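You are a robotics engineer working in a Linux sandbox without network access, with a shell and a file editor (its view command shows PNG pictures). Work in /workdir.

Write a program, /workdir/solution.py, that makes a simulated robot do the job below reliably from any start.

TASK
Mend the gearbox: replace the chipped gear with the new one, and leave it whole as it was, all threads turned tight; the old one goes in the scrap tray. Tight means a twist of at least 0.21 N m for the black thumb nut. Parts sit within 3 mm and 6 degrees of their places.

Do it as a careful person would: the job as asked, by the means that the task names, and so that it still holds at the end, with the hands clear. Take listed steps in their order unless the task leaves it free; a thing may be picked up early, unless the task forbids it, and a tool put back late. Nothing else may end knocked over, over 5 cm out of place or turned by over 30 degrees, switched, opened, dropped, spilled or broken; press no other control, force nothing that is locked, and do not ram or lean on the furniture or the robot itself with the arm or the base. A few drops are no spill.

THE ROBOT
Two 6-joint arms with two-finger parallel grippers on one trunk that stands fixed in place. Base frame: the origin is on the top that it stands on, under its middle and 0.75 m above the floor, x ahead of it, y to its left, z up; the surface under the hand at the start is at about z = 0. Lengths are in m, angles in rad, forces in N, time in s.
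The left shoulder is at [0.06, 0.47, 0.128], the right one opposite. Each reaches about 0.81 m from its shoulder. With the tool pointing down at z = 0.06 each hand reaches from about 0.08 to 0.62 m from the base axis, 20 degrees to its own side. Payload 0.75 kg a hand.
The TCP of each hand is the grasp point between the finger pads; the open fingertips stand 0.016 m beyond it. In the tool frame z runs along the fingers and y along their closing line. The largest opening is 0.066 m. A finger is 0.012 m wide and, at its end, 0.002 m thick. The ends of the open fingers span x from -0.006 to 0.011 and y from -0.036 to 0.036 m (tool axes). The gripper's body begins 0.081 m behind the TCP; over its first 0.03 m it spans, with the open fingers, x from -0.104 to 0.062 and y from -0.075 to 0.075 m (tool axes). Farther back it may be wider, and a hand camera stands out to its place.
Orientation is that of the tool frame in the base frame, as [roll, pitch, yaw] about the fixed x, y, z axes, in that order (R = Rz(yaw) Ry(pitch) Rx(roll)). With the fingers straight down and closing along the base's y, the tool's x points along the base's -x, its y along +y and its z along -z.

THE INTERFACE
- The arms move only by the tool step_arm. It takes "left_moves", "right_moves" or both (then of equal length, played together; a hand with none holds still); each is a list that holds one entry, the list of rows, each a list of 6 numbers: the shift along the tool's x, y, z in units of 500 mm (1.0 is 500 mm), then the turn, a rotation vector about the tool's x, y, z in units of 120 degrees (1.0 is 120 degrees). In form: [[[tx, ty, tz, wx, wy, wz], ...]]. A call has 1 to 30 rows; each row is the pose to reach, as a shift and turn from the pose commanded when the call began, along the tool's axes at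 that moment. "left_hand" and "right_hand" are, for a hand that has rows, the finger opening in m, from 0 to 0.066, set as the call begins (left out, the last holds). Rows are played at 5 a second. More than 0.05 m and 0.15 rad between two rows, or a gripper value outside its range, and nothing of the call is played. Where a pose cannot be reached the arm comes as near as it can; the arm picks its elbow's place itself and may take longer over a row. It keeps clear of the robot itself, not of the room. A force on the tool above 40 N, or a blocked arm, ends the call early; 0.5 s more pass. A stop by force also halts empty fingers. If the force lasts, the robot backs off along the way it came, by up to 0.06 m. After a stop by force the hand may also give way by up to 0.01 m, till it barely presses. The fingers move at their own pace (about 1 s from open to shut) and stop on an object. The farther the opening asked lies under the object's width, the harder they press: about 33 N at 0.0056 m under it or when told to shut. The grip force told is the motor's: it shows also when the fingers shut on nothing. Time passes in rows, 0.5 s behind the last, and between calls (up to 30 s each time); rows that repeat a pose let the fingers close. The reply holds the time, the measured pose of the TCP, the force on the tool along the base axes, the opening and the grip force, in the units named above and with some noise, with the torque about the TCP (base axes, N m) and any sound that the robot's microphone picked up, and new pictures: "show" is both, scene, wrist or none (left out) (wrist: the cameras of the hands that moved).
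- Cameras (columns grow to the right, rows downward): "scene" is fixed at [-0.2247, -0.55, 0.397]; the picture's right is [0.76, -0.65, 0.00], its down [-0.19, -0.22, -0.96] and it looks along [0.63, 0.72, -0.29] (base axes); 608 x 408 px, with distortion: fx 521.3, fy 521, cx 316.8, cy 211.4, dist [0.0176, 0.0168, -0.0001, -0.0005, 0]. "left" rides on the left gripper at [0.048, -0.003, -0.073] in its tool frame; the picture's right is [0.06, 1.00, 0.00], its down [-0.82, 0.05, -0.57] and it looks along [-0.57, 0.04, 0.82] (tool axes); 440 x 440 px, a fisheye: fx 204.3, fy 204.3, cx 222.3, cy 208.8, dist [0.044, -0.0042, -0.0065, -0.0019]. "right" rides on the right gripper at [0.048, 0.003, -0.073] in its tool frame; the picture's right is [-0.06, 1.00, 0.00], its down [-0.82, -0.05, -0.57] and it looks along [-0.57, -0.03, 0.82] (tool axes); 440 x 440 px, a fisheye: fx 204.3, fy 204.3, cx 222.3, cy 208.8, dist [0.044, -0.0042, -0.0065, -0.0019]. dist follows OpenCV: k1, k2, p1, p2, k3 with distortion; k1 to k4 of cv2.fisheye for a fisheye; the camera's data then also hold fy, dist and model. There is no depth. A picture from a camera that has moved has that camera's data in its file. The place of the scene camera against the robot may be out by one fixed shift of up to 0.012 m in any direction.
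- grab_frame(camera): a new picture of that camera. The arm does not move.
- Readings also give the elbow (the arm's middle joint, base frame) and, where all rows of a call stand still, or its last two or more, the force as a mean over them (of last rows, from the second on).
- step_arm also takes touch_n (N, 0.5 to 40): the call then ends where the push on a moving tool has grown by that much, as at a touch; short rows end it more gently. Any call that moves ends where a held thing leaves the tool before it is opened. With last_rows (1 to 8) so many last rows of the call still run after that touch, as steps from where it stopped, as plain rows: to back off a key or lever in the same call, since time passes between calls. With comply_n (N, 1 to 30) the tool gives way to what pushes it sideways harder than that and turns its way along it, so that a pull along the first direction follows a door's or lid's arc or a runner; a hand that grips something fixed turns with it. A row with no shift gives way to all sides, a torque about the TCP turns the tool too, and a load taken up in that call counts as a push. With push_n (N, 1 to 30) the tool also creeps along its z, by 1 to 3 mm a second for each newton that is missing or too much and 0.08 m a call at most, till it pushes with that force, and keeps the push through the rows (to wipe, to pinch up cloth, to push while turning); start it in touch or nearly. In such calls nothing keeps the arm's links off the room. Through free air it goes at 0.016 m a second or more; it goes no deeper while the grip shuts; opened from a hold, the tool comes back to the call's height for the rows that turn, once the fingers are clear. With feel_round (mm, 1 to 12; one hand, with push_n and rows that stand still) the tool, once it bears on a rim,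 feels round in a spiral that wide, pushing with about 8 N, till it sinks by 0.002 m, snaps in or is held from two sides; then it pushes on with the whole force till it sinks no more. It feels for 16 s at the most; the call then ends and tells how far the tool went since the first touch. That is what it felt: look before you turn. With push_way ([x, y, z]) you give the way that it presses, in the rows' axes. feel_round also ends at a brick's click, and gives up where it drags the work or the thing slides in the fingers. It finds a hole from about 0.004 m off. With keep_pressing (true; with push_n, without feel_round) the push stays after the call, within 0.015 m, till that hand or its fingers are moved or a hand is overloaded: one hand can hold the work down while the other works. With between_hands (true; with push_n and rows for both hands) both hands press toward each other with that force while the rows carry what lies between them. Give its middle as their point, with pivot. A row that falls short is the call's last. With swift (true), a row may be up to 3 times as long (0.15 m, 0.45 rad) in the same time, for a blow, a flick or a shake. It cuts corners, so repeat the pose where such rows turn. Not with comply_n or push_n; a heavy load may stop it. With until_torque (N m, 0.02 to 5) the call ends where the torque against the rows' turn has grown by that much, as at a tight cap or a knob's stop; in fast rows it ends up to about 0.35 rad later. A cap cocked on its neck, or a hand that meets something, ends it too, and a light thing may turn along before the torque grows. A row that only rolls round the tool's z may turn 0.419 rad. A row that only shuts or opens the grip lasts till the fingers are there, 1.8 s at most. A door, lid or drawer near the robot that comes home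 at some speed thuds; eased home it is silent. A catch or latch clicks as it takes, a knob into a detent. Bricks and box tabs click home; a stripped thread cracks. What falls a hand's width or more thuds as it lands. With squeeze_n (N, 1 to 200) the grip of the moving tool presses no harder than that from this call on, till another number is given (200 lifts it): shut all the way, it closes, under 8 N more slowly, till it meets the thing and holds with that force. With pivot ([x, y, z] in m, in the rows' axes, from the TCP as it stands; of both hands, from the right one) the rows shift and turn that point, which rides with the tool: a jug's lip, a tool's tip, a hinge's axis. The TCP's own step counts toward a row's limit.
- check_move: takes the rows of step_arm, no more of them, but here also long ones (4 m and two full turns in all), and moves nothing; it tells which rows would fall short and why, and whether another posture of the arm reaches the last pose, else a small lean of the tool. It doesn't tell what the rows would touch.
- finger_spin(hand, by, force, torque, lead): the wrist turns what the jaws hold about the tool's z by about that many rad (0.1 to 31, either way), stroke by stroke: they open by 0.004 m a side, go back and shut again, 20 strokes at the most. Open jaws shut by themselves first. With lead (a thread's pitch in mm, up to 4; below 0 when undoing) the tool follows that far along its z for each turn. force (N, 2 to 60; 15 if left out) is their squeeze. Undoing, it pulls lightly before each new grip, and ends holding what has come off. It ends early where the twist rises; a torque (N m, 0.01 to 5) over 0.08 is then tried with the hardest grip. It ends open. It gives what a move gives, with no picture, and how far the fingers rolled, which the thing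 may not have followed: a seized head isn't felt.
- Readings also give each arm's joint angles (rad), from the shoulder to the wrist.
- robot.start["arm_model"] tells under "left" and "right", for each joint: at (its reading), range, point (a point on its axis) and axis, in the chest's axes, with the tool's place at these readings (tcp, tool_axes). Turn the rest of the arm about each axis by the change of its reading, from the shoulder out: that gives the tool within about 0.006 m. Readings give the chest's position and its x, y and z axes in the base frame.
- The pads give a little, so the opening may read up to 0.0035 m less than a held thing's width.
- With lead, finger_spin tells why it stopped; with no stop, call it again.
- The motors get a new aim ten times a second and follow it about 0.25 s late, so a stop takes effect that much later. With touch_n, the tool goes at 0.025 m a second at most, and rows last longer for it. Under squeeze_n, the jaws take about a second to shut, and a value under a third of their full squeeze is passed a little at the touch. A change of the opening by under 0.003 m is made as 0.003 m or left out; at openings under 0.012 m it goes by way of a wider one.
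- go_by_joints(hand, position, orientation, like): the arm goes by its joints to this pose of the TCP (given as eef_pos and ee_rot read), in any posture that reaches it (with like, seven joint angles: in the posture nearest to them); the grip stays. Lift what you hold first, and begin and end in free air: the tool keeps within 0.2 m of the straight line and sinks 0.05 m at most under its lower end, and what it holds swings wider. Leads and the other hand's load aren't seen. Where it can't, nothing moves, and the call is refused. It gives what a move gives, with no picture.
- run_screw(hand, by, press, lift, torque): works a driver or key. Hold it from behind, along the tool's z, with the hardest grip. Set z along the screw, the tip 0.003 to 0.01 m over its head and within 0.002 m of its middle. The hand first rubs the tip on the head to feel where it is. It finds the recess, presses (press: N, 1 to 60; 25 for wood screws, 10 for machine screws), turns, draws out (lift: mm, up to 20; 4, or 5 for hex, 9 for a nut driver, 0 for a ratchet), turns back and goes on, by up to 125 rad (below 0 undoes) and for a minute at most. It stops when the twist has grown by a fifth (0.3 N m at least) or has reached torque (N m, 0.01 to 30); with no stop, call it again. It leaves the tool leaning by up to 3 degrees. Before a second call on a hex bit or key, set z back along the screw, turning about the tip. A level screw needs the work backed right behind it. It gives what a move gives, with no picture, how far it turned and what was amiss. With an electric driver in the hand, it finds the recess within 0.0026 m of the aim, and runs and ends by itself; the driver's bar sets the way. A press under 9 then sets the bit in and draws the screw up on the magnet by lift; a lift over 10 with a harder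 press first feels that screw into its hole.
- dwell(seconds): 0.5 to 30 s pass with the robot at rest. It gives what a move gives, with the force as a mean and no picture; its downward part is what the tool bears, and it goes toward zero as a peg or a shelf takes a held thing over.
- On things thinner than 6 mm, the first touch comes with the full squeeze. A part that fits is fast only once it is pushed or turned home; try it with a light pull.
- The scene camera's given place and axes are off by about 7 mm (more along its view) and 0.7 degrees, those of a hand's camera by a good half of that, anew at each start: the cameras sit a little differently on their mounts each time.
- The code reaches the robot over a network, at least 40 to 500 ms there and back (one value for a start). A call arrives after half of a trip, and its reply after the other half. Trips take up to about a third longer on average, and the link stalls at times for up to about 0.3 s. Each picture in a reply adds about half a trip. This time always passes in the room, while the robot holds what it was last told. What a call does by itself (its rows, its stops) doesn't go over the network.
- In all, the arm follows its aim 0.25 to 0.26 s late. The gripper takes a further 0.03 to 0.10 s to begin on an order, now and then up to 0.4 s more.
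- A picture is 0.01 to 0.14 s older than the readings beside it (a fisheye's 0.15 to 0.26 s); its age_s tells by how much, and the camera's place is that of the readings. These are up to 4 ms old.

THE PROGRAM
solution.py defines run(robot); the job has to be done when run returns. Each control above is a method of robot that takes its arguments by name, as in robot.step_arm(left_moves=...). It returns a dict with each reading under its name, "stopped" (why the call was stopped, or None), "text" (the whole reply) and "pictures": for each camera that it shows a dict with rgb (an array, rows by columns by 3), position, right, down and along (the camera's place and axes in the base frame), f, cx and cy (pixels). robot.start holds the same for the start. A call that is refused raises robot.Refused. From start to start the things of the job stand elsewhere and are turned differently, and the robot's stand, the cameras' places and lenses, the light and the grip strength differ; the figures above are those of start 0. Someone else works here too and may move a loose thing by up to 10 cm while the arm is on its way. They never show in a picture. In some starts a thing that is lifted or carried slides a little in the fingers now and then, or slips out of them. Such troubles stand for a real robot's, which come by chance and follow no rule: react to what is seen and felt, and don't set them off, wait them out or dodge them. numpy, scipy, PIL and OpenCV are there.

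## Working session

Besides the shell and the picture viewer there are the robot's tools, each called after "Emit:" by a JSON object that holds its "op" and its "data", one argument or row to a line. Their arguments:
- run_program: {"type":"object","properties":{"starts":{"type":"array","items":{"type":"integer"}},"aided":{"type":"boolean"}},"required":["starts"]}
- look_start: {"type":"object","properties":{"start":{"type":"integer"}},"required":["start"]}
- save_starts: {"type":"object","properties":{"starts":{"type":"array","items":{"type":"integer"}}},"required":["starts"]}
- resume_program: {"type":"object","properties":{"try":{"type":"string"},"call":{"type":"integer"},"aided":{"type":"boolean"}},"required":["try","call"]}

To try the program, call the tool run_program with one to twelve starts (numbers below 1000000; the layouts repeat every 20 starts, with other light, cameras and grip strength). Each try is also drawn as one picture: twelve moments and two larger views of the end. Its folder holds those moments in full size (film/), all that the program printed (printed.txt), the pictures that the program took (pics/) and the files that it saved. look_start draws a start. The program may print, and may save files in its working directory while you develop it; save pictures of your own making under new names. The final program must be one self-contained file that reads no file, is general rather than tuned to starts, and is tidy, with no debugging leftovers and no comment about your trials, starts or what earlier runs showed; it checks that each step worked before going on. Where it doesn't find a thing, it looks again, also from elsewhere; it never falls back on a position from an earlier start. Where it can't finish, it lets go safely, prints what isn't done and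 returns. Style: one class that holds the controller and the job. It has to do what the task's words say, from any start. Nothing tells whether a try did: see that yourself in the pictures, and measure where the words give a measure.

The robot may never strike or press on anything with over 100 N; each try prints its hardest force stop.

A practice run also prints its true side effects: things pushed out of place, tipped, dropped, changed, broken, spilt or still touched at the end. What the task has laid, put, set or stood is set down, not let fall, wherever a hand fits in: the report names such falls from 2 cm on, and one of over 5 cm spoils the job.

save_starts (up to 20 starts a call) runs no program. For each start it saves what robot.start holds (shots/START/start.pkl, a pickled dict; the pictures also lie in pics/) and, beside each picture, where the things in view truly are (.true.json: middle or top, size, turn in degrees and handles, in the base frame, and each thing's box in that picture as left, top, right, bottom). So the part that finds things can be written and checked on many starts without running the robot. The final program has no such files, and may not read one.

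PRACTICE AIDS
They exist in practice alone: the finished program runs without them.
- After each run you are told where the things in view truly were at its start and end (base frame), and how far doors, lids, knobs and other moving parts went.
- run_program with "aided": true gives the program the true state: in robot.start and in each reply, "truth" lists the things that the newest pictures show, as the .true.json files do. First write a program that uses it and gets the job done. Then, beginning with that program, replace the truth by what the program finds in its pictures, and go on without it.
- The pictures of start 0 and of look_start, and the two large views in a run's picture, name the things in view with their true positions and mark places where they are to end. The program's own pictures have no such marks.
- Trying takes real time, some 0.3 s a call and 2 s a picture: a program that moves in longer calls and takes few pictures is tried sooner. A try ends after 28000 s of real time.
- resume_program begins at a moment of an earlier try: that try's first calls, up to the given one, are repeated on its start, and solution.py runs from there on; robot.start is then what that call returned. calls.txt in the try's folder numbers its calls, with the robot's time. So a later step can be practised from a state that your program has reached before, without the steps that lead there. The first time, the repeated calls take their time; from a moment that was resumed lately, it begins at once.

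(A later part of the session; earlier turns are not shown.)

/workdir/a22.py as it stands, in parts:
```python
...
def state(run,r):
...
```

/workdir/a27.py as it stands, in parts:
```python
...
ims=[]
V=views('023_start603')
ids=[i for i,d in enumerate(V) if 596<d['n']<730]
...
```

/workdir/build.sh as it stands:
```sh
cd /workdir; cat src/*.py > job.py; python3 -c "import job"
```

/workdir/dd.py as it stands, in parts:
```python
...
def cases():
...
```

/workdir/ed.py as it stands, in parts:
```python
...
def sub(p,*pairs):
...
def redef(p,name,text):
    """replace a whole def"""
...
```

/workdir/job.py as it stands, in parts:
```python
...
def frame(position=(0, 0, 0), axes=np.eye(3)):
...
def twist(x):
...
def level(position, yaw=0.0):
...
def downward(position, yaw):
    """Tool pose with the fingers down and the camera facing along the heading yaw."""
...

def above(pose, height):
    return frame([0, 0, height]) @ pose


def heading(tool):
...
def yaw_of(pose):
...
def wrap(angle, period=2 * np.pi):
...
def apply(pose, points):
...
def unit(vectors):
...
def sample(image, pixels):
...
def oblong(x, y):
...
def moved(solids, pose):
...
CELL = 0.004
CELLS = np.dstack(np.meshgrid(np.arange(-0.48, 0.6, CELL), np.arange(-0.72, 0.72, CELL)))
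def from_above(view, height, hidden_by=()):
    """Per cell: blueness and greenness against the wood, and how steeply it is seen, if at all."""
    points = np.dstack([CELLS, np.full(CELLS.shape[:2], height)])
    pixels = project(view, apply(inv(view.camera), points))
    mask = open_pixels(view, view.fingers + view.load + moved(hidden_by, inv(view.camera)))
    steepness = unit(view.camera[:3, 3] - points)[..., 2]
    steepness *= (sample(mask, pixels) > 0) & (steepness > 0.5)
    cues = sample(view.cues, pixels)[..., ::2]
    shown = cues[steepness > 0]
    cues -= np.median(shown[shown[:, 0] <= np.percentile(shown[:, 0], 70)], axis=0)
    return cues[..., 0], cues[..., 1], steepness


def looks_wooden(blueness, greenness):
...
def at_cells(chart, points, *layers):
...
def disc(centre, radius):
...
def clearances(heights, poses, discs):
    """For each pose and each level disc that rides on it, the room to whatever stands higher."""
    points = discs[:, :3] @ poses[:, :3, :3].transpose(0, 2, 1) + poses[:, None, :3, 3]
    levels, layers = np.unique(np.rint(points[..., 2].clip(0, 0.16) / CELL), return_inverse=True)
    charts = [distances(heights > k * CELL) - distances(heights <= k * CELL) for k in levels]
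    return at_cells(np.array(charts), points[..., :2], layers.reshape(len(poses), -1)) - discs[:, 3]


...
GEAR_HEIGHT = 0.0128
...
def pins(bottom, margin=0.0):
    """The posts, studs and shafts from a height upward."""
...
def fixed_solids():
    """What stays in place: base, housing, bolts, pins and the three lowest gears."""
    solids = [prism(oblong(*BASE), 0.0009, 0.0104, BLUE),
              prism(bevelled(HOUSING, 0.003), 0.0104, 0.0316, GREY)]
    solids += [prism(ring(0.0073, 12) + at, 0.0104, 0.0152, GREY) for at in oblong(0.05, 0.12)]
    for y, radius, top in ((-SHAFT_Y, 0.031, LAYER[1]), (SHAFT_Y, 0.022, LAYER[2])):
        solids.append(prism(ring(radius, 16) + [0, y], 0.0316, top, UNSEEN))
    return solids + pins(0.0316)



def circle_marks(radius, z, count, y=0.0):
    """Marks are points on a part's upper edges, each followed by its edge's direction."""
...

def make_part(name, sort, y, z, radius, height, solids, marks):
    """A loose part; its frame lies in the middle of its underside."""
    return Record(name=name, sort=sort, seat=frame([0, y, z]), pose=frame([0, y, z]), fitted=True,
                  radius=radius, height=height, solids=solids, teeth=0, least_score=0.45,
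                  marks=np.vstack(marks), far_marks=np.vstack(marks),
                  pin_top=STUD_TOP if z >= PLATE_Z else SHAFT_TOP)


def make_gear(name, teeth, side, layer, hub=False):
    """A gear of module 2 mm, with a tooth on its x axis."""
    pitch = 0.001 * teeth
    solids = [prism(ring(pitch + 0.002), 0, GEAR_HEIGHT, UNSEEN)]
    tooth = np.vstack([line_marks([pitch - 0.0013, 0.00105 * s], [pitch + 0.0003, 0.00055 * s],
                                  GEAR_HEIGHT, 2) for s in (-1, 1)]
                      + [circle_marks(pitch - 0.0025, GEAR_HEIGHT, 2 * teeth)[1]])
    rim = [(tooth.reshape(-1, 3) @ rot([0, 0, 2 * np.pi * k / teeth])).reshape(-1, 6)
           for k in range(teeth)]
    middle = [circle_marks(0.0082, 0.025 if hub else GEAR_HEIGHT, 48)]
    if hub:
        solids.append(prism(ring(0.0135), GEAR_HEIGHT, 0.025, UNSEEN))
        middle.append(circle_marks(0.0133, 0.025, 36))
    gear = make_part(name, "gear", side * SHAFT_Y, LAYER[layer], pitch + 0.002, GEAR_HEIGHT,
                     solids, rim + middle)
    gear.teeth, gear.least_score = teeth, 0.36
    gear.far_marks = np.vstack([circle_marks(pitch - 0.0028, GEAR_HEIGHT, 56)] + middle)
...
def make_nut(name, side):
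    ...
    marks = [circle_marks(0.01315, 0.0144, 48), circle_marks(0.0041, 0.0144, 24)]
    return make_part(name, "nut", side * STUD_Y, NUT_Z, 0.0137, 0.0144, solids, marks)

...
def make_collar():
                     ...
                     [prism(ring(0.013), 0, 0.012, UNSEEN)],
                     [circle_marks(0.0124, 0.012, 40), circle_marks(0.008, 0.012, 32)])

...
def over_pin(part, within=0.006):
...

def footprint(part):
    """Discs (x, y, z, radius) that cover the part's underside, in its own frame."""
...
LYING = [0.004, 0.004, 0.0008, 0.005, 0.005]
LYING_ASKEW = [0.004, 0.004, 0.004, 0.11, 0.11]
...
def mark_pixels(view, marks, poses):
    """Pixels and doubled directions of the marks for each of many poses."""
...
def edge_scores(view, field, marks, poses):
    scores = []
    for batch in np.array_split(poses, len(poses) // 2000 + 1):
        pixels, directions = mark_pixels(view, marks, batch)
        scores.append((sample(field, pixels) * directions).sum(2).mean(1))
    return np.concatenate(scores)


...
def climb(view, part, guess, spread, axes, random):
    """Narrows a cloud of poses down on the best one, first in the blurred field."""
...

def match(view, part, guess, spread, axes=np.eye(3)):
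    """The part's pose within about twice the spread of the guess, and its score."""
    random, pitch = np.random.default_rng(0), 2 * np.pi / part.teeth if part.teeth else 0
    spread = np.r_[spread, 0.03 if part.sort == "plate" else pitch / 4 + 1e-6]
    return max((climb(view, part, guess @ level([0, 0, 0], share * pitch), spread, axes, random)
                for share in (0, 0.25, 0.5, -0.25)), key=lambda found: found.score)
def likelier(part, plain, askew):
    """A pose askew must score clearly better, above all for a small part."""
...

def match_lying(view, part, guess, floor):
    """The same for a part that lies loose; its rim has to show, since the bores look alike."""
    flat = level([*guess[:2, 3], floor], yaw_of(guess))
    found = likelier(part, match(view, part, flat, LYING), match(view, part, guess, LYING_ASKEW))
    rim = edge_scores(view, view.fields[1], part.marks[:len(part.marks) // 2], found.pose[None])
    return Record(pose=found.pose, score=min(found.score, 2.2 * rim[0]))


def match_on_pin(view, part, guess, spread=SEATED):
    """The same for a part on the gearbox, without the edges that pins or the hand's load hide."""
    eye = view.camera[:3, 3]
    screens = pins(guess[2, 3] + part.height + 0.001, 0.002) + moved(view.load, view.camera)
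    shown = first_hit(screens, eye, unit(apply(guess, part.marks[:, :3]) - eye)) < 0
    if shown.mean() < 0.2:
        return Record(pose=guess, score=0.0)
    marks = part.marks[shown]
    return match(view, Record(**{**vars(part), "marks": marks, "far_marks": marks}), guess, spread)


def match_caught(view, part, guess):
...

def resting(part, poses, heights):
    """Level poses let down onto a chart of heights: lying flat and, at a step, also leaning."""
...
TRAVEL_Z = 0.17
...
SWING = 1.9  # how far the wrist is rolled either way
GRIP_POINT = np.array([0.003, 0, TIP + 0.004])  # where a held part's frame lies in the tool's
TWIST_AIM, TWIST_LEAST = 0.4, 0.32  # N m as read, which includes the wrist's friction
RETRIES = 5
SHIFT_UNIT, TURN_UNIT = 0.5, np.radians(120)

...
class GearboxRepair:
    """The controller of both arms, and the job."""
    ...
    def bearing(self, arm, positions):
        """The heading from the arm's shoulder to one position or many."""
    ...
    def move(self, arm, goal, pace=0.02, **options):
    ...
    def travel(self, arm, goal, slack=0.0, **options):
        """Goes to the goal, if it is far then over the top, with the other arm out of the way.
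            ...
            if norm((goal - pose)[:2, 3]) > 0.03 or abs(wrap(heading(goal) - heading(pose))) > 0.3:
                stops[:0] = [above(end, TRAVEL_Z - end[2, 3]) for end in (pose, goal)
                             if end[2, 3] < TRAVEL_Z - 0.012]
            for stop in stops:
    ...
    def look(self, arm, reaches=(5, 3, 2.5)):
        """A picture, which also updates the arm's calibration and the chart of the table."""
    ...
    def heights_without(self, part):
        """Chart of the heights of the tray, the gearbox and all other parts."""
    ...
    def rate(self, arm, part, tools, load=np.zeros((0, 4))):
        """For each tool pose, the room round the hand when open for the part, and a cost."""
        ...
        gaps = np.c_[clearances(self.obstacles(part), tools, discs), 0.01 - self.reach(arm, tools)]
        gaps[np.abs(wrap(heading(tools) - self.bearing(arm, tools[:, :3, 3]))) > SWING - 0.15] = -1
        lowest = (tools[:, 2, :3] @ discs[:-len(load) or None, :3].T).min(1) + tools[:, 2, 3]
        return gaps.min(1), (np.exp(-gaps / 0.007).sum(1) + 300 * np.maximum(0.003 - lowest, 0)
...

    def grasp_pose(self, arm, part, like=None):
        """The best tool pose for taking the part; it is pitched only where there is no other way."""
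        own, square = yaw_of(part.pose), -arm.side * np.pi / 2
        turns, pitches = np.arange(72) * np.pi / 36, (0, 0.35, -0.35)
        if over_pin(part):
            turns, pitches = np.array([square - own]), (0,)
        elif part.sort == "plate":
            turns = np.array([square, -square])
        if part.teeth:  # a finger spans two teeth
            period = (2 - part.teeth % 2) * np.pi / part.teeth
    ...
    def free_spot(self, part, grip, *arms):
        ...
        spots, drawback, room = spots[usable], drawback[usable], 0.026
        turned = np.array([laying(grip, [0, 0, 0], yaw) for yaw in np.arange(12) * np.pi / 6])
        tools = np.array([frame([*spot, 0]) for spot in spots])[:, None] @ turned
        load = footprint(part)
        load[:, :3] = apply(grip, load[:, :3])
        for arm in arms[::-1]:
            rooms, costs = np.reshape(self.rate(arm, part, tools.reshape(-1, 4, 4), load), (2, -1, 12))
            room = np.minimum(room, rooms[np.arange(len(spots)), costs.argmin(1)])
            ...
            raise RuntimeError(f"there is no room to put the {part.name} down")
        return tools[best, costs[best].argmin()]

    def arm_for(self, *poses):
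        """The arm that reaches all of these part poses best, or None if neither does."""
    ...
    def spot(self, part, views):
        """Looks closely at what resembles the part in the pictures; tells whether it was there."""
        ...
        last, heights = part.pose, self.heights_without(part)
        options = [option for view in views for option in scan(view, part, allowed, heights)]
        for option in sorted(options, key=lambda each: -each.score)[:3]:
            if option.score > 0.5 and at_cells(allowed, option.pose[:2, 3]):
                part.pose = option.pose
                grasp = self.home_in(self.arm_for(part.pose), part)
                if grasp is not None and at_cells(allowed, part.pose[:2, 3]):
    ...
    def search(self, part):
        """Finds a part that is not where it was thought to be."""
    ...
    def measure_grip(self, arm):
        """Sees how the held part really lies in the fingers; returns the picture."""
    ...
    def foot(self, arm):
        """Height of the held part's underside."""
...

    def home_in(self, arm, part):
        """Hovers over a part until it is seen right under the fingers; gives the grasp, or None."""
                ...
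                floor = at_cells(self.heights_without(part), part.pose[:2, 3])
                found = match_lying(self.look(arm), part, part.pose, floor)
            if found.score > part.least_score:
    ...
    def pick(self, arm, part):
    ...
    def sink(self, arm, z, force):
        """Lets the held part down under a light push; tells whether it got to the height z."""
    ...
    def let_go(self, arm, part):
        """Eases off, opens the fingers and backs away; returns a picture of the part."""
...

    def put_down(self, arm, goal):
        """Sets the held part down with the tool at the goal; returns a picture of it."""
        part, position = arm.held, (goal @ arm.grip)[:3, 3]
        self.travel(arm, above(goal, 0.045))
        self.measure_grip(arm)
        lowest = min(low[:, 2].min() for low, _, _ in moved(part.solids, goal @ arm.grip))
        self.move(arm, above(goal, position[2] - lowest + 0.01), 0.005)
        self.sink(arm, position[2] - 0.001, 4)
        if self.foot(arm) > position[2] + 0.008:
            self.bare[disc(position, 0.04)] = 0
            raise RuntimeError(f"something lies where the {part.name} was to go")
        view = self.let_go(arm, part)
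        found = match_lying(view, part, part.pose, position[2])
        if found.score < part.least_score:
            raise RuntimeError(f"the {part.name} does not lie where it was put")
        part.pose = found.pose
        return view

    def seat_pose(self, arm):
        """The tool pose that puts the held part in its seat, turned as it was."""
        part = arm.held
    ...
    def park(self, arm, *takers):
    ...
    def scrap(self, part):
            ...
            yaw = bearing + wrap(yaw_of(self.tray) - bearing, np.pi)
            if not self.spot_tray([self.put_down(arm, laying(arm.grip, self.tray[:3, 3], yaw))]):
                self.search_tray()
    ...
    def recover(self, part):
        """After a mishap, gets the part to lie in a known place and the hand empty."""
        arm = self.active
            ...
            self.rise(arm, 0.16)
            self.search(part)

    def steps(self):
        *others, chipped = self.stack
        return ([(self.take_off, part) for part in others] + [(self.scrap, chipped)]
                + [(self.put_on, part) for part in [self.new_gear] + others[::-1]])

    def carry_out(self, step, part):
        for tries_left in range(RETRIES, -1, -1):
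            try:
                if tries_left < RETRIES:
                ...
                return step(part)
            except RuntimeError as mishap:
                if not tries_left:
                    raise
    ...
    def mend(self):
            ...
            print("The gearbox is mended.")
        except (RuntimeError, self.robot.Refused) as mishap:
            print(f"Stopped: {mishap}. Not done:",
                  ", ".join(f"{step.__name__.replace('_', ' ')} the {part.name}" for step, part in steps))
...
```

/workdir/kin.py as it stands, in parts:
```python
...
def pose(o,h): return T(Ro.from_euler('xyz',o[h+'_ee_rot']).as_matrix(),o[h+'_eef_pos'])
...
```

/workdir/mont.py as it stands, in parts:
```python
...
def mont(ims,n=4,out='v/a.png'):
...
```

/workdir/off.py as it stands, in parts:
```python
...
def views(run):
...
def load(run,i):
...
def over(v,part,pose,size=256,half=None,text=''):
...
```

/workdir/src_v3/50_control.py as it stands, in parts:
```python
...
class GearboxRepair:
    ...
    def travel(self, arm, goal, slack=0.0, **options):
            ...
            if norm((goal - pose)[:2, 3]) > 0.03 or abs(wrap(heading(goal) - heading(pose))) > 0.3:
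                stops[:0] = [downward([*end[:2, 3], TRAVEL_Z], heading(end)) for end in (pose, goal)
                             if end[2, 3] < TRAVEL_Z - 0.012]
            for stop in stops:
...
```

View /workdir/v/a.png

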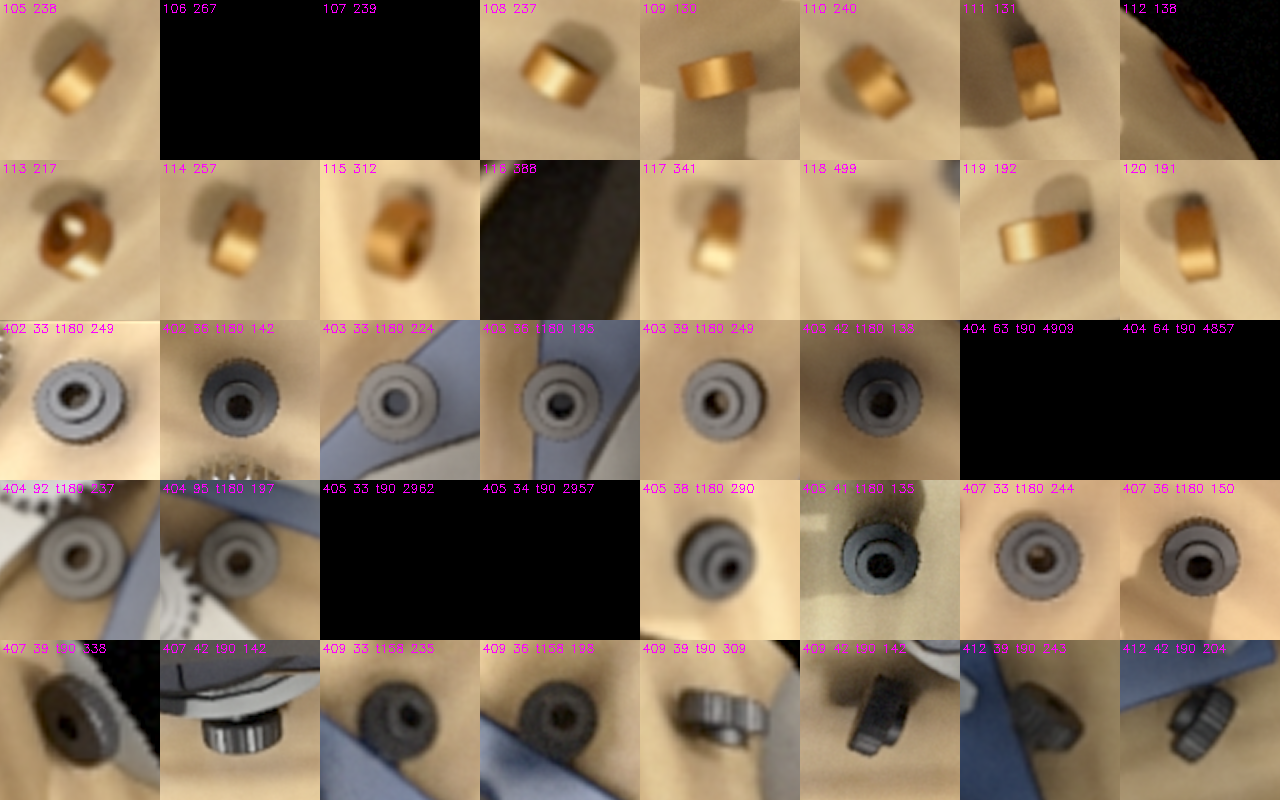

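```bash
cd /workdir
cat > a28.py <<'EOF'
"""offline: upright vs flipped nut with generic outline marks"""
from dd import *
import sys
DR={'nut':([(0.0134,0.0064,0.0144),(0.008,0,0.0064)],0.0041)}
def outline(part,eye):
    drums,bore=DR[part.sort]; way=unit(eye); across=unit(np.array([-way[1],way[0]]))
    marks=[circle_marks(bore,z,int(bore*4000)) for z in (0,part.height)]
    for radius,*ends in drums:
        marks+=[circle_marks(radius,z,int(radius*4000)) for z in ends]
        marks+=[[*(side*radius*across),z,0,0,1] for side in (-1,1) for z in np.arange(ends[0]+.001,ends[1],.0015)]
    marks=np.vstack(marks)
    x,y,z=(marks[:,:3]+np.geomspace(.0005,.02,8)[:,None,None]*way).T
    hidden=np.any([(np.hypot(x,y)<r)&(a<z)&(z<b) for r,a,b in drums],axis=(0,2))
    return marks[~hidden&(np.abs(marks[:,3:]@way)<.85)]
def gm(v,part,pose,spread):
    m=outline(part,apply(inv(pose),v.camera[:3,3])); p=Record(**{**vars(part),'marks':m,'far_marks':m})
    f=job.match(v,p,pose,spread); f.p=p; return f
nut=make_nut('nut',1); FL=twist([0,0,.0144,np.pi,0,0])
def test(v,c,tag):
    up=frame(c-[0,0,.0072]); a=gm(v,nut,up,LYING); b=gm(v,nut,up@FL,LYING); o=job.match(v,nut,up,LYING)
    neck=edge_scores(v,v.fields[1],circle_marks(.008,0,32),b.pose[None])[0]
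    print(tag,'d%3d old %.2f up %.2f flip %.2f diff %5.2f neck %.2f'%(norm(v.camera[:3,3]-c)*1e3,o.score,a.score,b.score,b.score-a.score,neck))
    ims.extend([over(v,a.p,a.pose,120,text='%s %.2f'%(tag,a.score)),over(v,b.p,b.pose,120,text='%.2f'%b.score)])
ims=[]
for run,r in cases():
    t=r['true']
    if t and 'nut' in r['name'] and t['tilt']>150: test(load(run,r['close']),t['c']-[0,0,.0005],'F'+run[-3:])
for d in sorted(glob.glob('runs/02[13]_*')):
    run=d[5:]; V=views(run)
    for i,x in enumerate(V):
        P=x['parts'][0][1]
        if x['held'] is None and P[2,3]<.005 and norm((x['camera']-P)[:3,3])<.16:
            test(load(run,i),P[:3,3]+[0,0,.0072],'U'+run[-3:]); break
    off_c=sys.modules['off']._c; off_c.clear()
mont(ims,12)
EOF
python3 a28.py
```

```text
F402 d142 old 0.70 up 0.73 flip 0.71 diff -0.02 neck 0.48
F403 d195 old 0.76 up 0.69 flip 0.60 diff -0.09 neck 0.36
F403 d139 old 0.66 up 0.72 flip 0.70 diff -0.02 neck 0.51
F404 d198 old 0.77 up 0.68 flip 0.61 diff -0.08 neck 0.32
F405 d136 old 0.63 up 0.59 flip 0.61 diff  0.02 neck 0.39
F407 d151 old 0.64 up 0.67 flip 0.74 diff  0.07 neck 0.51
F409 d199 old 0.67 up 0.63 flip 0.51 diff -0.12 neck 0.29
U500 d130 old 0.88 up 0.76 flip 0.40 diff -0.36 neck 0.00
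U501 d141 old 0.84 up 0.81 flip 0.46 diff -0.35 neck -0.02
U503 d132 old 0.82 up 0.74 flip 0.42 diff -0.32 neck 0.02
U506 d137 old 0.84 up 0.79 flip 0.39 diff -0.40 neck 0.00
U509 d146 old 0.87 up 0.77 flip 0.41 diff -0.36 neck 0.04
U511 d131 old 0.82 up 0.74 flip 0.40 diff -0.34 neck 0.00
U513 d132 old 0.80 up 0.73 flip 0.37 diff -0.36 neck 0.05
U516 d139 old 0.84 up 0.77 flip 0.43 diff -0.33 neck -0.02
U500 d132 old 0.88 up 0.75 flip 0.40 diff -0.35 neck -0.00
U603 d137 old 0.84 up 0.80 flip 0.52 diff -0.28 neck 0.16
U606 d143 old 0.83 up 0.76 flip 0.43 diff -0.33 neck -0.05
U609 d135 old 0.85 up 0.70 flip 0.37 diff -0.33 neck 0.13
U611 d132 old 0.86 up 0.76 flip 0.40 diff -0.36 neck -0.01
U614 d138 old 0.86 up 0.74 flip 0.43 diff -0.31 neck 0.02
U616 d133 old 0.85 up 0.80 flip 0.47 diff -0.33 neck 0.05
U618 d135 old 0.85 up 0.79 flip 0.44 diff -0.35 neck 0.09
```

View /workdir/v/a.png

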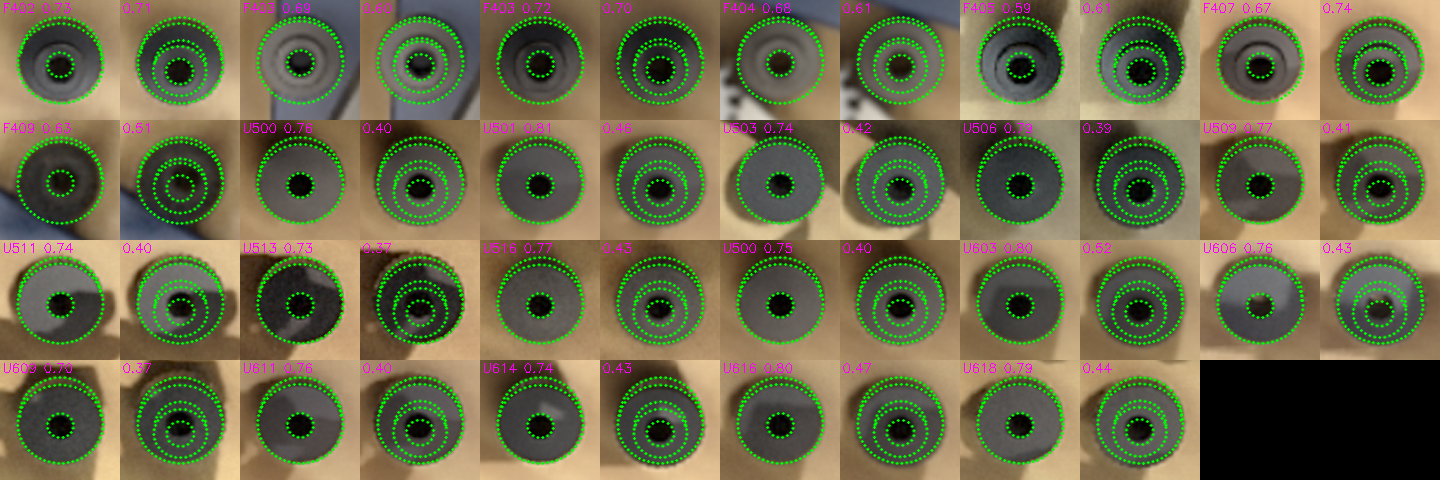

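```bash
cd /workdir && cat > a29.py <<'EOF'
exec(open('a28.py').read().split('def test')[0])
S=[]
for run,r in cases():
    t=r['true']
    if t and 'nut' in r['name'] and t['tilt']>170:
        v=load(run,r['close']); b=gm(v,nut,frame(t['c']-[0,0,.0077])@FL,LYING)
        S.append([[edge_scores(v,v.fields[1],circle_marks(rr/1e3,z,64),b.pose[None])[0] for rr in R] for z,R in((0,np.arange(6.4,8.5,.2)),(0,np.arange(3.2,5.3,.2)),(.0064,np.arange(12.2,14.3,.2)))])
print(np.mean(S,0)*100)
DR['collar']=([(0.0127,0,0.012)],0.008); col=make_collar(); ims=[]
def edge(v,part,c,tag):
    O=[]
    for yaw in np.arange(24)*np.pi/12:
        O.append(gm(v,part,level(c,yaw)@twist([0,0,0,0,np.pi/2,0])@frame([0,0,-part.height/2]),[.003,.003,.001,.01,.01]))
    sc=np.array([o.score for o in O]); k=sc.argmax(); print(tag,(sc*100).astype(int)); ims.append(over(v,O[k].p,O[k].pose,160,text='%s %.2f'%(tag,sc[k])))
for i in (105,108,109,111,113,119):
    edge(load('023_start603',i),col,np.array([-.163,-.042,.0125]),str(i))
for run,r in cases():
    t=r['true']
    if t and 'nut' in r['name'] and t['tilt']==90 and 'close' in r:
        for i in (r['views'][0],r['close']): edge(load(run,i),nut,t['c'],run[-3:])
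mont(ims,6)
EOF
python3 a29.py
```

```text
[[12.7 12.2 13.7 16.8 21.3 27.1 33.2 38.8 42.6 43.6 41.6]
 [47.4 57.8 67.  74.7 79.8 82.1 82.1 79.1 73.4 65.4 55.9]
 [53.9 60.9 66.7 71.3 74.6 76.5 77.1 76.1 73.8 69.9 64.2]]
105 [39 28 26 20 19 24 19 15 18 25 53 63 40 25 26 20 19 24 19 15 18 24 53 63]
108 [33 18 16 27 44 40 27 18 14 22 49 59 33 17 16 26 44 39 22 19 14 22 52 61]
109 [25 18 22 30 25 25 15  9 10 15 51 69 24 10 15 15 21 22 14  9 11 15 51 64]
111 [20 14 11  8 11 11  9  9 12 21 63 71 20 14 10  8 11 11  8  8 12 22 47 70]
113 [35 41 39 25 35 40 42 44 42 44 52 54 35 41 40 26 35 40 42 44 47 44 52 54]
119 [30 21 27 23 21 20 19 18 16 13 41 54 30 21 28 23 22 20 19 17 16 15 41 60]
407 [0 0 0 0 0 0 0 0 0 0 0 0 0 0 0 0 0 0 0 0 0 0 0 0]
407 [37 31 19  9  2 13 20 13  2  8 10 24 35 42 23 14  3 10 15  6  6  2 13 22]
409 [33 28 23 24 27 25 20 20 25 31 35 32 27 26 31 28 29 26 15 19 29 33 29 34]
409 [14 13 15 17 25 32 19  9  4  4  7  9 12 18 18 21 47 39 16 12 12  6  6  8]
412 [18 26 32 28 23 12  0  5  4  8 16 15 16 26 47 37 22 12  2  1  1  7 10 17]
412 [26 24 29 31 23 17 12  6  7  6  9 16 20 24 54 49 20 16 13  8  7  6 13 18]
```

View /workdir/v/a.png

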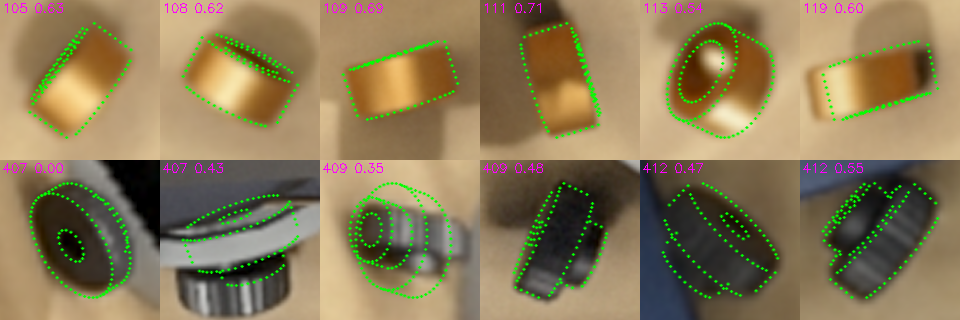

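```bash
cd /workdir && cat > e1.py <<'EOF'
from ed import *
sub('10',('''def above(pose, height):''','''def pitched(angle):
    return twist([0, 0, 0, 0, angle, 0])


def above(pose, height):'''))
sub('20',('''    cues -= np.median(shown[shown[:, 0] <= np.percentile(shown[:, 0], 70)], axis=0)
''','''    if len(shown):
        cues -= np.median(shown[shown[:, 0] <= np.percentile(shown[:, 0], 70)], axis=0)
'''),
('''    """For each pose and each level disc that rides on it, the room to whatever stands higher."""
    points = discs[:, :3] @ poses[:, :3, :3].transpose(0, 2, 1) + poses[:, None, :3, 3]
''','''    """For each pose and each disc that rides on it, the room to whatever stands higher."""
    points = discs[:, :3] @ poses[:, :3, :3].transpose(0, 2, 1) + poses[:, None, :3, 3]
    points[..., 2] -= np.outer(norm(poses[:, :2, 2], axis=1), discs[:, 3])
'''))
sub('30',
('''    return solids + pins(0.0316)



''','''    return solids + pins(0.0316)


'''),
('''def make_part(name, sort, y, z, radius, height, solids, marks):
    """A loose part; its frame lies in the middle of its underside."""
''','''def make_part(name, sort, y, z, radius, height, solids, marks, drums=()):
    """A loose part; its frame lies in the middle of its underside.

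    The drums of a round part give radius, bottom and top of its bore and then of its cylinders.
    """
'''),
('''far_marks=np.vstack(marks),
''','''far_marks=np.vstack(marks), drums=drums,
'''),
('''    middle = [circle_marks(0.0082, 0.025 if hub else GEAR_HEIGHT, 48)]
    if hub:
''','''    drums = [(0.0082, 0, 0.025 if hub else GEAR_HEIGHT), (pitch - 0.0025, 0, GEAR_HEIGHT)]
    middle = [circle_marks(0.0082, drums[0][2], 48)]
    if hub:
        drums.append((0.0133, GEAR_HEIGHT, 0.025))
'''),
('solids, rim + middle)','solids, rim + middle, drums)'),
('''NUT_Z, 0.0137, 0.0144, solids, marks)''','''NUT_Z, 0.0137, 0.0144, solids, marks,
                     [(0.0043, 0, 0.0144), (0.0134, 0.0064, 0.0144), (0.0082, 0, 0.0064)])'''),
('''circle_marks(0.008, 0.012, 32)])''','''circle_marks(0.008, 0.012, 32)],
                     [(0.008, 0, 0.012), (0.0127, 0, 0.012)])'''),
('''def footprint(part):''','''def is_fallen(pose):
    return pose[2, 2] < np.cos(np.pi / 4)


def has_neck(part):
    """Whether it matters which way up the part lies."""
    return len(part.drums) > 2


def settled(part, pose, floor):
    """The nearest pose in which the part lies upright, stands on edge or lies upside down."""
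    x, y, z = pose[:3, 2]
    if not is_fallen(pose):
        return level([*pose[:2, 3], floor], yaw_of(pose))
    height, tilt = (part.radius, np.pi / 2) if z > -0.7 else (part.drums[0][2], np.pi)
    return level([*pose[:2, 3], floor + height], np.arctan2(y, x)) @ pitched(tilt)


def underside(part, pose):
    return min(np.vstack(solid[:2])[:, 2].min() for solid in moved(part.solids, pose))


def footprint(part):'''),
('''def match(view, part, guess, spread, axes=np.eye(3)):''','''def with_marks(part, marks):
    return Record(**{**vars(part), "marks": marks, "far_marks": marks})


def outline(part, eye):
    """Marks on those rims and flanks of a round part that show from a direction in its frame."""
    across = unit(np.cross(eye, [0, 1e-6, 1]))
    marks = [circle_marks(radius, z, 120) for radius, *ends in part.drums for z in ends]
    marks += [[*(side * radius * across[:2]), z, 0, 0, 1] for radius, *ends in part.drums[1:]
              for side in (-1, 1) for z in np.arange(*ends, 0.001)[1:]]
    marks = np.vstack(marks[::-1])
    x, y, z = (marks[:, :3] + np.geomspace(0.0005, 0.02, 8)[:, None, None] * eye).T
    hidden = np.any([(np.hypot(x, y) < radius) & (bottom < z) & (z < top)
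                     for radius, bottom, top in part.drums], axis=(0, 2))
    marks = marks[~hidden & (np.abs(marks[:, 3:] @ eye) < 0.9)]
    squares = np.rint(marks[:, :3] @ np.c_[across, np.cross(eye, across)] * 8 / part.radius)
    return marks[np.unique(squares, axis=0, return_index=True)[1]]


def match(view, part, guess, spread, axes=np.eye(3)):'''),
('''    spread = np.r_[spread, 0.03 if part.sort == "plate" else pitch / 4 + 1e-6]
''','''    eye = unit(apply(inv(guess), view.camera[:3, 3]))
    if part.drums and (is_fallen(guess) or eye[2] < 0.4):
        part = with_marks(part, outline(part, eye))
        return climb(view, part, guess, np.r_[spread, 0.12], axes, random)
    spread = np.r_[spread, 0.03 if part.sort == "plate" else pitch / 4 + 1e-6]
'''),
('''    marks = part.marks[shown]
    return match(view, Record(**{**vars(part), "marks": marks, "far_marks": marks}), guess, spread)
''','''    return match(view, with_marks(part, part.marks[shown]), guess, spread)
'''))
redef('30','match_lying','''
def match_lying(view, part, guess, floor):
    """The same for a part that lies loose; its rim has to show, since the bores look alike."""
    found = likelier(part, match(view, part, settled(part, guess, floor), LYING),
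                     match(view, part, guess, LYING_ASKEW))
    if not is_fallen(found.pose):
        rim = edge_scores(view, view.fields[1], part.marks[:len(part.marks) // 2], found.pose[None])
        found.score = min(found.score, 2.2 * rim[0])
    return found


def match_either_way(view, part, guess, floor):
    """The same for a part that may have turned over; upside down, its edges are fainter."""
    guesses = [guess]
    if has_neck(part):
        guesses.append(guess @ frame([0, 0, part.drums[0][2]]) @ pitched(np.pi))
    return max((match_lying(view, part, guess, floor) for guess in guesses),
               key=lambda found: found.score * (1.45 if found.pose[2, 2] < -0.7 else 1))
''')
redef('30','scan','''
def refined(view, part, poses, scores):
    """Matches at the three best of many scored poses that lie apart."""
    poses, options = poses[np.argsort(-scores)], []
    while len(poses) and len(options) < 3:
        options.append(match(view, part, poses[0], LYING if is_fallen(poses[0]) else LYING_ASKEW))
        poses = poses[norm((poses - poses[0])[:, :2, 3], axis=1) > 0.012]
    return options


def scan(view, part, allowed, heights):
    """The likeliest poses of a part that lies on one of the allowed cells, seen from afar."""
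    blueness, greenness, steepness = from_above(view, part.height)
    allowed, shapes = allowed & (steepness > 0.68), [level([x, y, 0]) for x, y in oblong(1, 1) * CELL / 4]
    if part.sort == "plate":
        allowed &= cv2.blur(1.0 * looks_wooden(blueness, greenness), (7, 7)) < 0.3
        shapes = [level([0, 0, 0], yaw_of(part.pose) + turn) for turn in np.arange(-1.56, 1.57, 0.04)]
    poses = resting(part, spread_over(CELLS[allowed], above(np.array(shapes), 0.001)), heights)
    poses = poses[eye_directions(view, poses)[:, 2] > 0.55]
    field = sum(view.fields) / 2
    options = refined(view, part, poses, edge_scores(view, field, part.far_marks[::2], poses))
    for option in options:
        option.score = (option.score + edge_scores(view, field, part.far_marks, option.pose[None])[0]) / 2
    return [option for option in options if option.score > 0.25]


def scan_on_edge(view, part, allowed, heights):
    """The same for a round part that stands on its rim."""
    allowed = allowed & (from_above(view, part.radius)[2] > 0.72) & (heights < 0.04)
    poses = spread_over(CELLS[allowed], [level([0, 0, part.radius], yaw) @ pitched(np.pi / 2)
                                         for yaw in np.arange(24 if has_neck(part) else 12) * np.pi / 12])
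    poses[:, 2, 3] += at_cells(heights, poses[:, :2, 3])
    eyes, sector = np.unique(np.rint(5 * eye_directions(view, poses)) + 0.0, axis=0, return_inverse=True)
    field, scores = sum(view.fields) / 2, np.zeros(len(poses))
    for index, eye in enumerate(unit(eyes)):
        chosen = sector.ravel() == index
        scores[chosen] = edge_scores(view, field, outline(part, eye), poses[chosen])
    return [option for option in refined(view, part, poses, scores) if option.score > 0.4]
''')
sub('30',('''def resting(part, poses, heights):''','''def spread_over(spots, poses):
    """Each of the poses shifted to each of the spots on the table."""
    poses = np.tile(poses, (len(spots), 1, 1, 1))
    poses[..., :2, 3] += spots[:, None]
    return poses.reshape(-1, 4, 4)


def eye_directions(view, poses):
    return unit(np.einsum("...a,...ab->...b", (view.camera - poses)[..., :3, 3], poses[..., :3, :3]))


def resting(part, poses, heights):'''),
('eye = unit(apply(inv(guess), view.camera[:3, 3]))','eye = eye_directions(view, guess @ frame([0, 0, part.height / 2]))'),
('''    scores = []
    for batch in np.array_split(poses, len(poses) // 2000 + 1):
        pixels, directions = mark_pixels(view, marks, batch)
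        scores.append((sample(field, pixels) * directions).sum(2).mean(1))
    return np.concatenate(scores)
''','''    scores = np.zeros(len(poses))
    for first in range(0, len(poses), 2000):
        pixels, directions = mark_pixels(view, marks, poses[first:first + 2000])
        scores[first:first + 2000] = (sample(field, pixels) * directions).sum(2).mean(1)
    return scores
'''))
sub('50',
('''RETRIES = 5
''','''LEAN_AHEAD, LEAN_BACK = 0.62, -0.87  # the hand's pitch when it takes a fallen part, and lays it
RETRIES = 5
'''),
('''                stops[:0] = [above(end, TRAVEL_Z - end[2, 3]) for end in (pose, goal)
''','''                stops[:0] = [downward([*end[:2, 3], TRAVEL_Z], heading(end)) for end in (pose, goal)
'''))
redef('50','laying','''
def is_crosswise(grip):
    return is_fallen(downward([0, 0, 0], 0) @ grip)


def laying(part, grip, position, yaw):
    """The tool pose that lays a part flat or, if it is held crosswise, turned on by a quarter."""
    if not is_crosswise(grip):
        return level(position, yaw - heading(inv(grip))) @ inv(grip)
    tool = downward(position, yaw) @ pitched(LEAN_BACK) @ frame(-PINCH_POINT)
    return above(tool, position[2] - underside(part, tool @ grip))


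def upright_grasps(arm, part):
    """Tool poses for taking a part, and their drawbacks."""
    square = -arm.side * np.pi / 2
    turns, pitches = np.arange(72) * np.pi / 36, (0, 0.35, -0.35)
    if over_pin(part):
        turns, pitches = np.array([square - yaw_of(part.pose)]), (0,)
    elif part.sort == "plate":
        turns = np.array([square, -square])
    if part.teeth:  # a finger spans two teeth
        period = (2 - part.teeth % 2) * np.pi / part.teeth
        turns += wrap(np.pi / part.teeth + np.pi / 2 - turns, period)
    turns, pitches = np.array(list(product(turns, pitches))).T
    tools = [part.pose @ downward([0, 0, 0.006], turn) @ pitched(pitch) @ frame(-PINCH_POINT)
             for turn, pitch in zip(turns, pitches)]
    return np.array(tools), 2 * (pitches != 0) + 1.5 * (turns != square) * (part.sort == "plate")


def crosswise_grasps(part):
    """The same for a fallen part: across a level diameter, best leaning toward its top."""
    x, y, z = part.pose[:3, 2]
    middle = apply(part.pose, [0, 0, 0.6 * part.height]) - [0, 0, 0.002 * np.hypot(x, y)]
    turns = np.arange(0, 6.2, np.pi if z > -0.7 else np.pi / 18)
    turns, pitches = np.array(list(product(turns, np.linspace(-0.5, 1, 4) * LEAN_AHEAD))).T
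    tools = [downward(middle, np.arctan2(y, x) + turn) @ pitched(pitch) @ frame(-PINCH_POINT)
             for turn, pitch in zip(turns, pitches)]
    return np.array(tools), LEAN_AHEAD - pitches + 0.8 * (turns != 0) * (has_neck(part) and z > -0.7)
''')
sub('50',('''TWIST_AIM, TWIST_LEAST''','''PINCH_POINT = GRIP_POINT - [0, 0, 0.006]  # where the fingertips pinch it
TWIST_AIM, TWIST_LEAST'''))
redef('60','grasp_pose','''
    def grasp_pose(self, arm, part, like=None):
        """The best tool pose for taking the part, if need be among those like a given one."""
        tools, costs = crosswise_grasps(part) if is_fallen(part.pose) else upright_grasps(arm, part)
        costs += self.rate(arm, part, tools)[1]
        if like is not None:
            costs += 1e3 * (norm((tools - like)[:, :3, :3], axis=(1, 2)) > 0.45)
        return tools[costs.argmin()]
''')
sub('60',
('''        gaps[np.abs(wrap(heading(tools) - self.bearing(arm, tools[:, :3, 3]))) > SWING - 0.15] = -1
''','''        swing = np.abs(wrap(heading(tools) - self.bearing(arm, tools[:, :3, 3])))
        leaning_back = np.maximum(-tools[:, 2, 0], 0)
        wrist_too_straight = leaning_back * np.cos(swing) > 0.4
        gaps[wrist_too_straight | (swing > SWING - 0.15 - 0.25 * leaning_back)] = -1
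'''),
('''        turned = np.array([laying(grip, [0, 0, 0], yaw) for yaw in np.arange(12) * np.pi / 6])
        tools = np.array([frame([*spot, 0]) for spot in spots])[:, None] @ turned
''','''        tools = spread_over(spots, [laying(part, grip, [0, 0, 0], k * np.pi / 6) for k in range(12)])
'''),
('self.rate(arm, part, tools.reshape(-1, 4, 4), load)','self.rate(arm, part, tools, load)'),
('return tools[best, costs[best].argmin()]','return tools[12 * best + costs[best].argmin()]'))
sub('65',
('''        options = [option for view in views for option in scan(view, part, allowed, heights)]
''','''        scans = [scan, scan_on_edge] if part.drums and last is not None else [scan]
        options = sum((each(view, part, allowed, heights) for view in views for each in scans), [])
'''),
('if option.score > 0.5 and at_cells','if at_cells'),
('self.home_in(self.arm_for(part.pose), part)','self.home_in(self.arm_for(part.pose), part, match_either_way)'))
sub('70',
('def home_in(self, arm, part):','def home_in(self, arm, part, match_loose=match_lying):'),
('found = match_lying(self.look(arm), part, part.pose, floor)','found = match_loose(self.look(arm), part, part.pose, floor)'))
redef('70','put_down','''
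    def put_down(self, arm, goal):
        """Sets the held part down with the tool at the goal; returns a picture of it."""
        part, position = arm.held, (goal @ arm.grip)[:3, 3]
        floor = underside(part, goal @ arm.grip)
        self.travel(arm, above(goal, 0.045))
        self.measure_grip(arm)
        self.move(arm, above(goal, floor - underside(part, goal @ arm.grip) + 0.01), 0.005)
        self.sink(arm, position[2] - 0.001, 4)
        if self.foot(arm) > position[2] + 0.008:
            self.bare[disc(position, 0.04)] = 0
            raise RuntimeError(f"something lies where the {part.name} was to go")
        view = self.let_go(arm, part)
        found = match_lying(view, part, part.pose, floor)
        if found.score < part.least_score or is_crosswise(arm.grip):
            self.search(part)
        else:
            part.pose = found.pose
        return view
''')
sub('80',
('laying(arm.grip, self.tray','laying(part, arm.grip, self.tray'),
('''to lie in a known place and''','''to lie upright in a known place, and'''),
('''            self.search(part)

    def steps''','''            self.search(part)
        for _ in range(6):
            if not is_fallen(part.pose):
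                return
            arm = self.arm_for(part.pose)
            self.pick(arm, part)
            self.park(arm)
        raise RuntimeError(f"the {part.name} does not come upright")

    def steps'''),
('''            except RuntimeError as mishap:
                if not tries_left''','''            except (RuntimeError, self.robot.Refused) as mishap:
                if not tries_left'''))
EOF
python3 e1.py && ./build.sh && cat > a30.py <<'EOF'
"""offline: search incl. fallen attitudes"""
from a22 import *
def options(s,p,v):
    O=[]; s1,s2=job.scan,job.scan_on_edge
    job.scan=lambda *a:(O.extend(s1(*a)),[])[1]; job.scan_on_edge=lambda *a:(O.extend(s2(*a)),[])[1]
    GearboxRepair.spot(s,p,[v]); job.scan,job.scan_on_edge=s1,s2
    return sorted([o for o in O if all(q is p or q.sort=="plate" or norm((q.pose-o.pose)[:2,3])>.012 for q in s.parts)],key=lambda o:-o.score)
def tag(o,p,c): return '%.2f'%o.score+('f' if o.pose[2,2]<-.7 else 'e' if is_fallen(o.pose) else '')+('*' if c is not None and norm(apply(o.pose,[0,0,p.height/2])[:2]-c[:2])<.01 else '')
if __name__=='__main__':
  ims=[]
  C=cases(); V=views('023_start603')
  C.append(('023_start603',dict(name='bronze collar',parts=V[105]['parts'],true=dict(c=np.array([-.163,-.042,.012]),tilt=90),views=[105,108,110],close=109)))
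  for k,(run,r) in enumerate(C):
    t=r['true']
    if not t or t['c'][2]<0 or not any(a in r['name'] for a in sys.argv[1:]): continue
    s,p=state(run,r); out=[]; t0=time.time(); best=None
    for i in r['views'][:2]:
        v=load(run,i); O=options(s,p,v)[:4]
        out.append(' '.join(tag(o,p,t['c']) for o in O)); best=best or next((o for o in O if '*' in tag(o,p,t['c'])),None)
        if O: ims.append(over(v,with_marks(p,outline(p,eye_directions(v,O[0].pose))),O[0].pose,110,text=f'{k} '+tag(O[0],p,t['c'])))
    if best and 'close' in r:
        v=load(run,r['close']); f=match_either_way(v,p,best.pose,at_cells(s.heights_without(p),best.pose[:2,3])); out.append('CLOSE '+tag(f,p,t['c']))
        ims.append(over(v,with_marks(p,outline(p,eye_directions(v,f.pose))),f.pose,110,text=f'{k} C'+tag(f,p,t['c'])))
    print(k,p.name[-10:],(int(t['c'][2]*1e3),int(t['tilt'])),' | '.join(out),'%.0fs'%(time.time()-t0),flush=True)
  mont(ims,12)
EOF
python3 a30.py nut collar
```

```text
0  thumb nut (8, 180)  |  0s
9  thumb nut (18, 180)  |  0s
10  thumb nut (8, 180)  |  0s
12  thumb nut (8, 0)  |  0s
13  thumb nut (8, 0)  |  0s
15 nze collar (6, 0)  |  0s
22  thumb nut (8, 180)  |  0s
25  thumb nut (8, 180)  |  0s
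29  thumb nut (8, 180)  |  0s
30  thumb nut (14, 90)  |  0s
38  thumb nut (12, 158)  |  0s
39  thumb nut (14, 90)  |  0s
41 nze collar (16, 0)  |  0s
49  thumb nut (8, 0)  |  0s
50  thumb nut (14, 90)  |  0s
52 nze collar (6, 180)  |  0s
56 nze collar (12, 90) 0.64e* 0.44e 0.39 0.37 | 0.57e* 0.55e 0.44e 0.43* | CLOSE 0.79e* 3s
```

View /workdir/v/a.png

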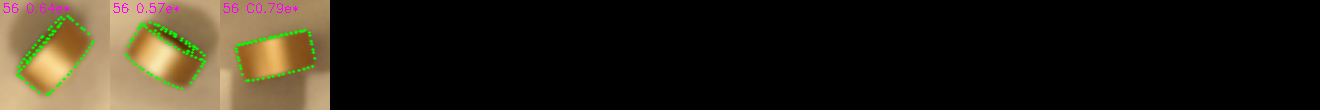

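```bash
cd /workdir; sed -i 's/s,p=state(run,r); out=\[\]; t0=time.time(); best=None/s,p=state(run,r); s.chart_tall_things(); out=[]; t0=time.time(); best=None/' a30.py && python3 a30.py nut collar
```

```text
0  thumb nut (8, 180) 0.70* 0.43e 0.42e 0.41e | 0.65* 0.53 0.50 0.44e | CLOSE 0.71f* 5s
9  thumb nut (18, 180) 0.66* 0.49 0.49 | 0.61* 0.55 0.55 | CLOSE 0.59f* 5s
10  thumb nut (8, 180) 0.68* 0.57 0.29 | 0.73* 0.56 0.48 0.42e | CLOSE 0.70f* 5s
12  thumb nut (8, 0) 0.46 0.45 0.41e 0.41e | 0.59* 0.51 0.50 0.43e | CLOSE 0.82* 6s
13  thumb nut (8, 0) 0.72* 0.47 0.42e 0.32 | 0.76* 0.45e 0.44e 0.43e | CLOSE 0.83* 6s
15 nze collar (6, 0) 0.73* 0.54 0.41 0.41e | 0.78* 0.56 0.54 0.43e | CLOSE 0.79* 4s
22  thumb nut (8, 180) 0.72* 0.47e 0.45 0.41e | 0.68* 0.41e 0.41e 0.40e | CLOSE 0.59f* 6s
25  thumb nut (8, 180) 0.57* 0.50e* 0.47e 0.43 | 0.57* 0.52e* 0.50e 0.30 | CLOSE 0.62f* 6s
29  thumb nut (8, 180) 0.75* 0.46e 0.45e 0.45e | 0.69* 0.41e* 0.33 0.25 | CLOSE 0.75f* 6s
30  thumb nut (14, 90) 0.47 0.46e 0.43e 0.41 | 0.55 0.43e 0.32 0.30 5s
38  thumb nut (12, 158) 0.47* 0.44e 0.43e 0.41 | 0.54* 0.51* 0.46 0.42e | CLOSE 0.62f* 6s
39  thumb nut (14, 90) 0.42e 0.35 0.31 0.28 | 0.44e 0.42e 0.31 0.31 5s
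41 nze collar (16, 0) 0.69* 0.68e 0.67e 0.51 | 0.74* 0.57e 0.54e 0.51 | CLOSE 0.79* 4s
49  thumb nut (8, 0) 0.68* 0.53e* 0.44e 0.28 | 0.53 0.48 0.47 0.43e | CLOSE 0.64* 6s
50  thumb nut (14, 90) 0.50e* 0.42e 0.35 0.33 | 0.54e 0.39 0.32 | CLOSE 0.64e* 5s
52 nze collar (6, 180) 0.73* 0.52e 0.48e 0.48e | 0.81* 0.47e 0.46e 0.44e | CLOSE 0.86* 3s
56 nze collar (12, 90) 0.64e* 0.44e 0.39 0.37 | 0.57e* 0.55e 0.44e 0.43* | CLOSE 0.79e* 3s
```

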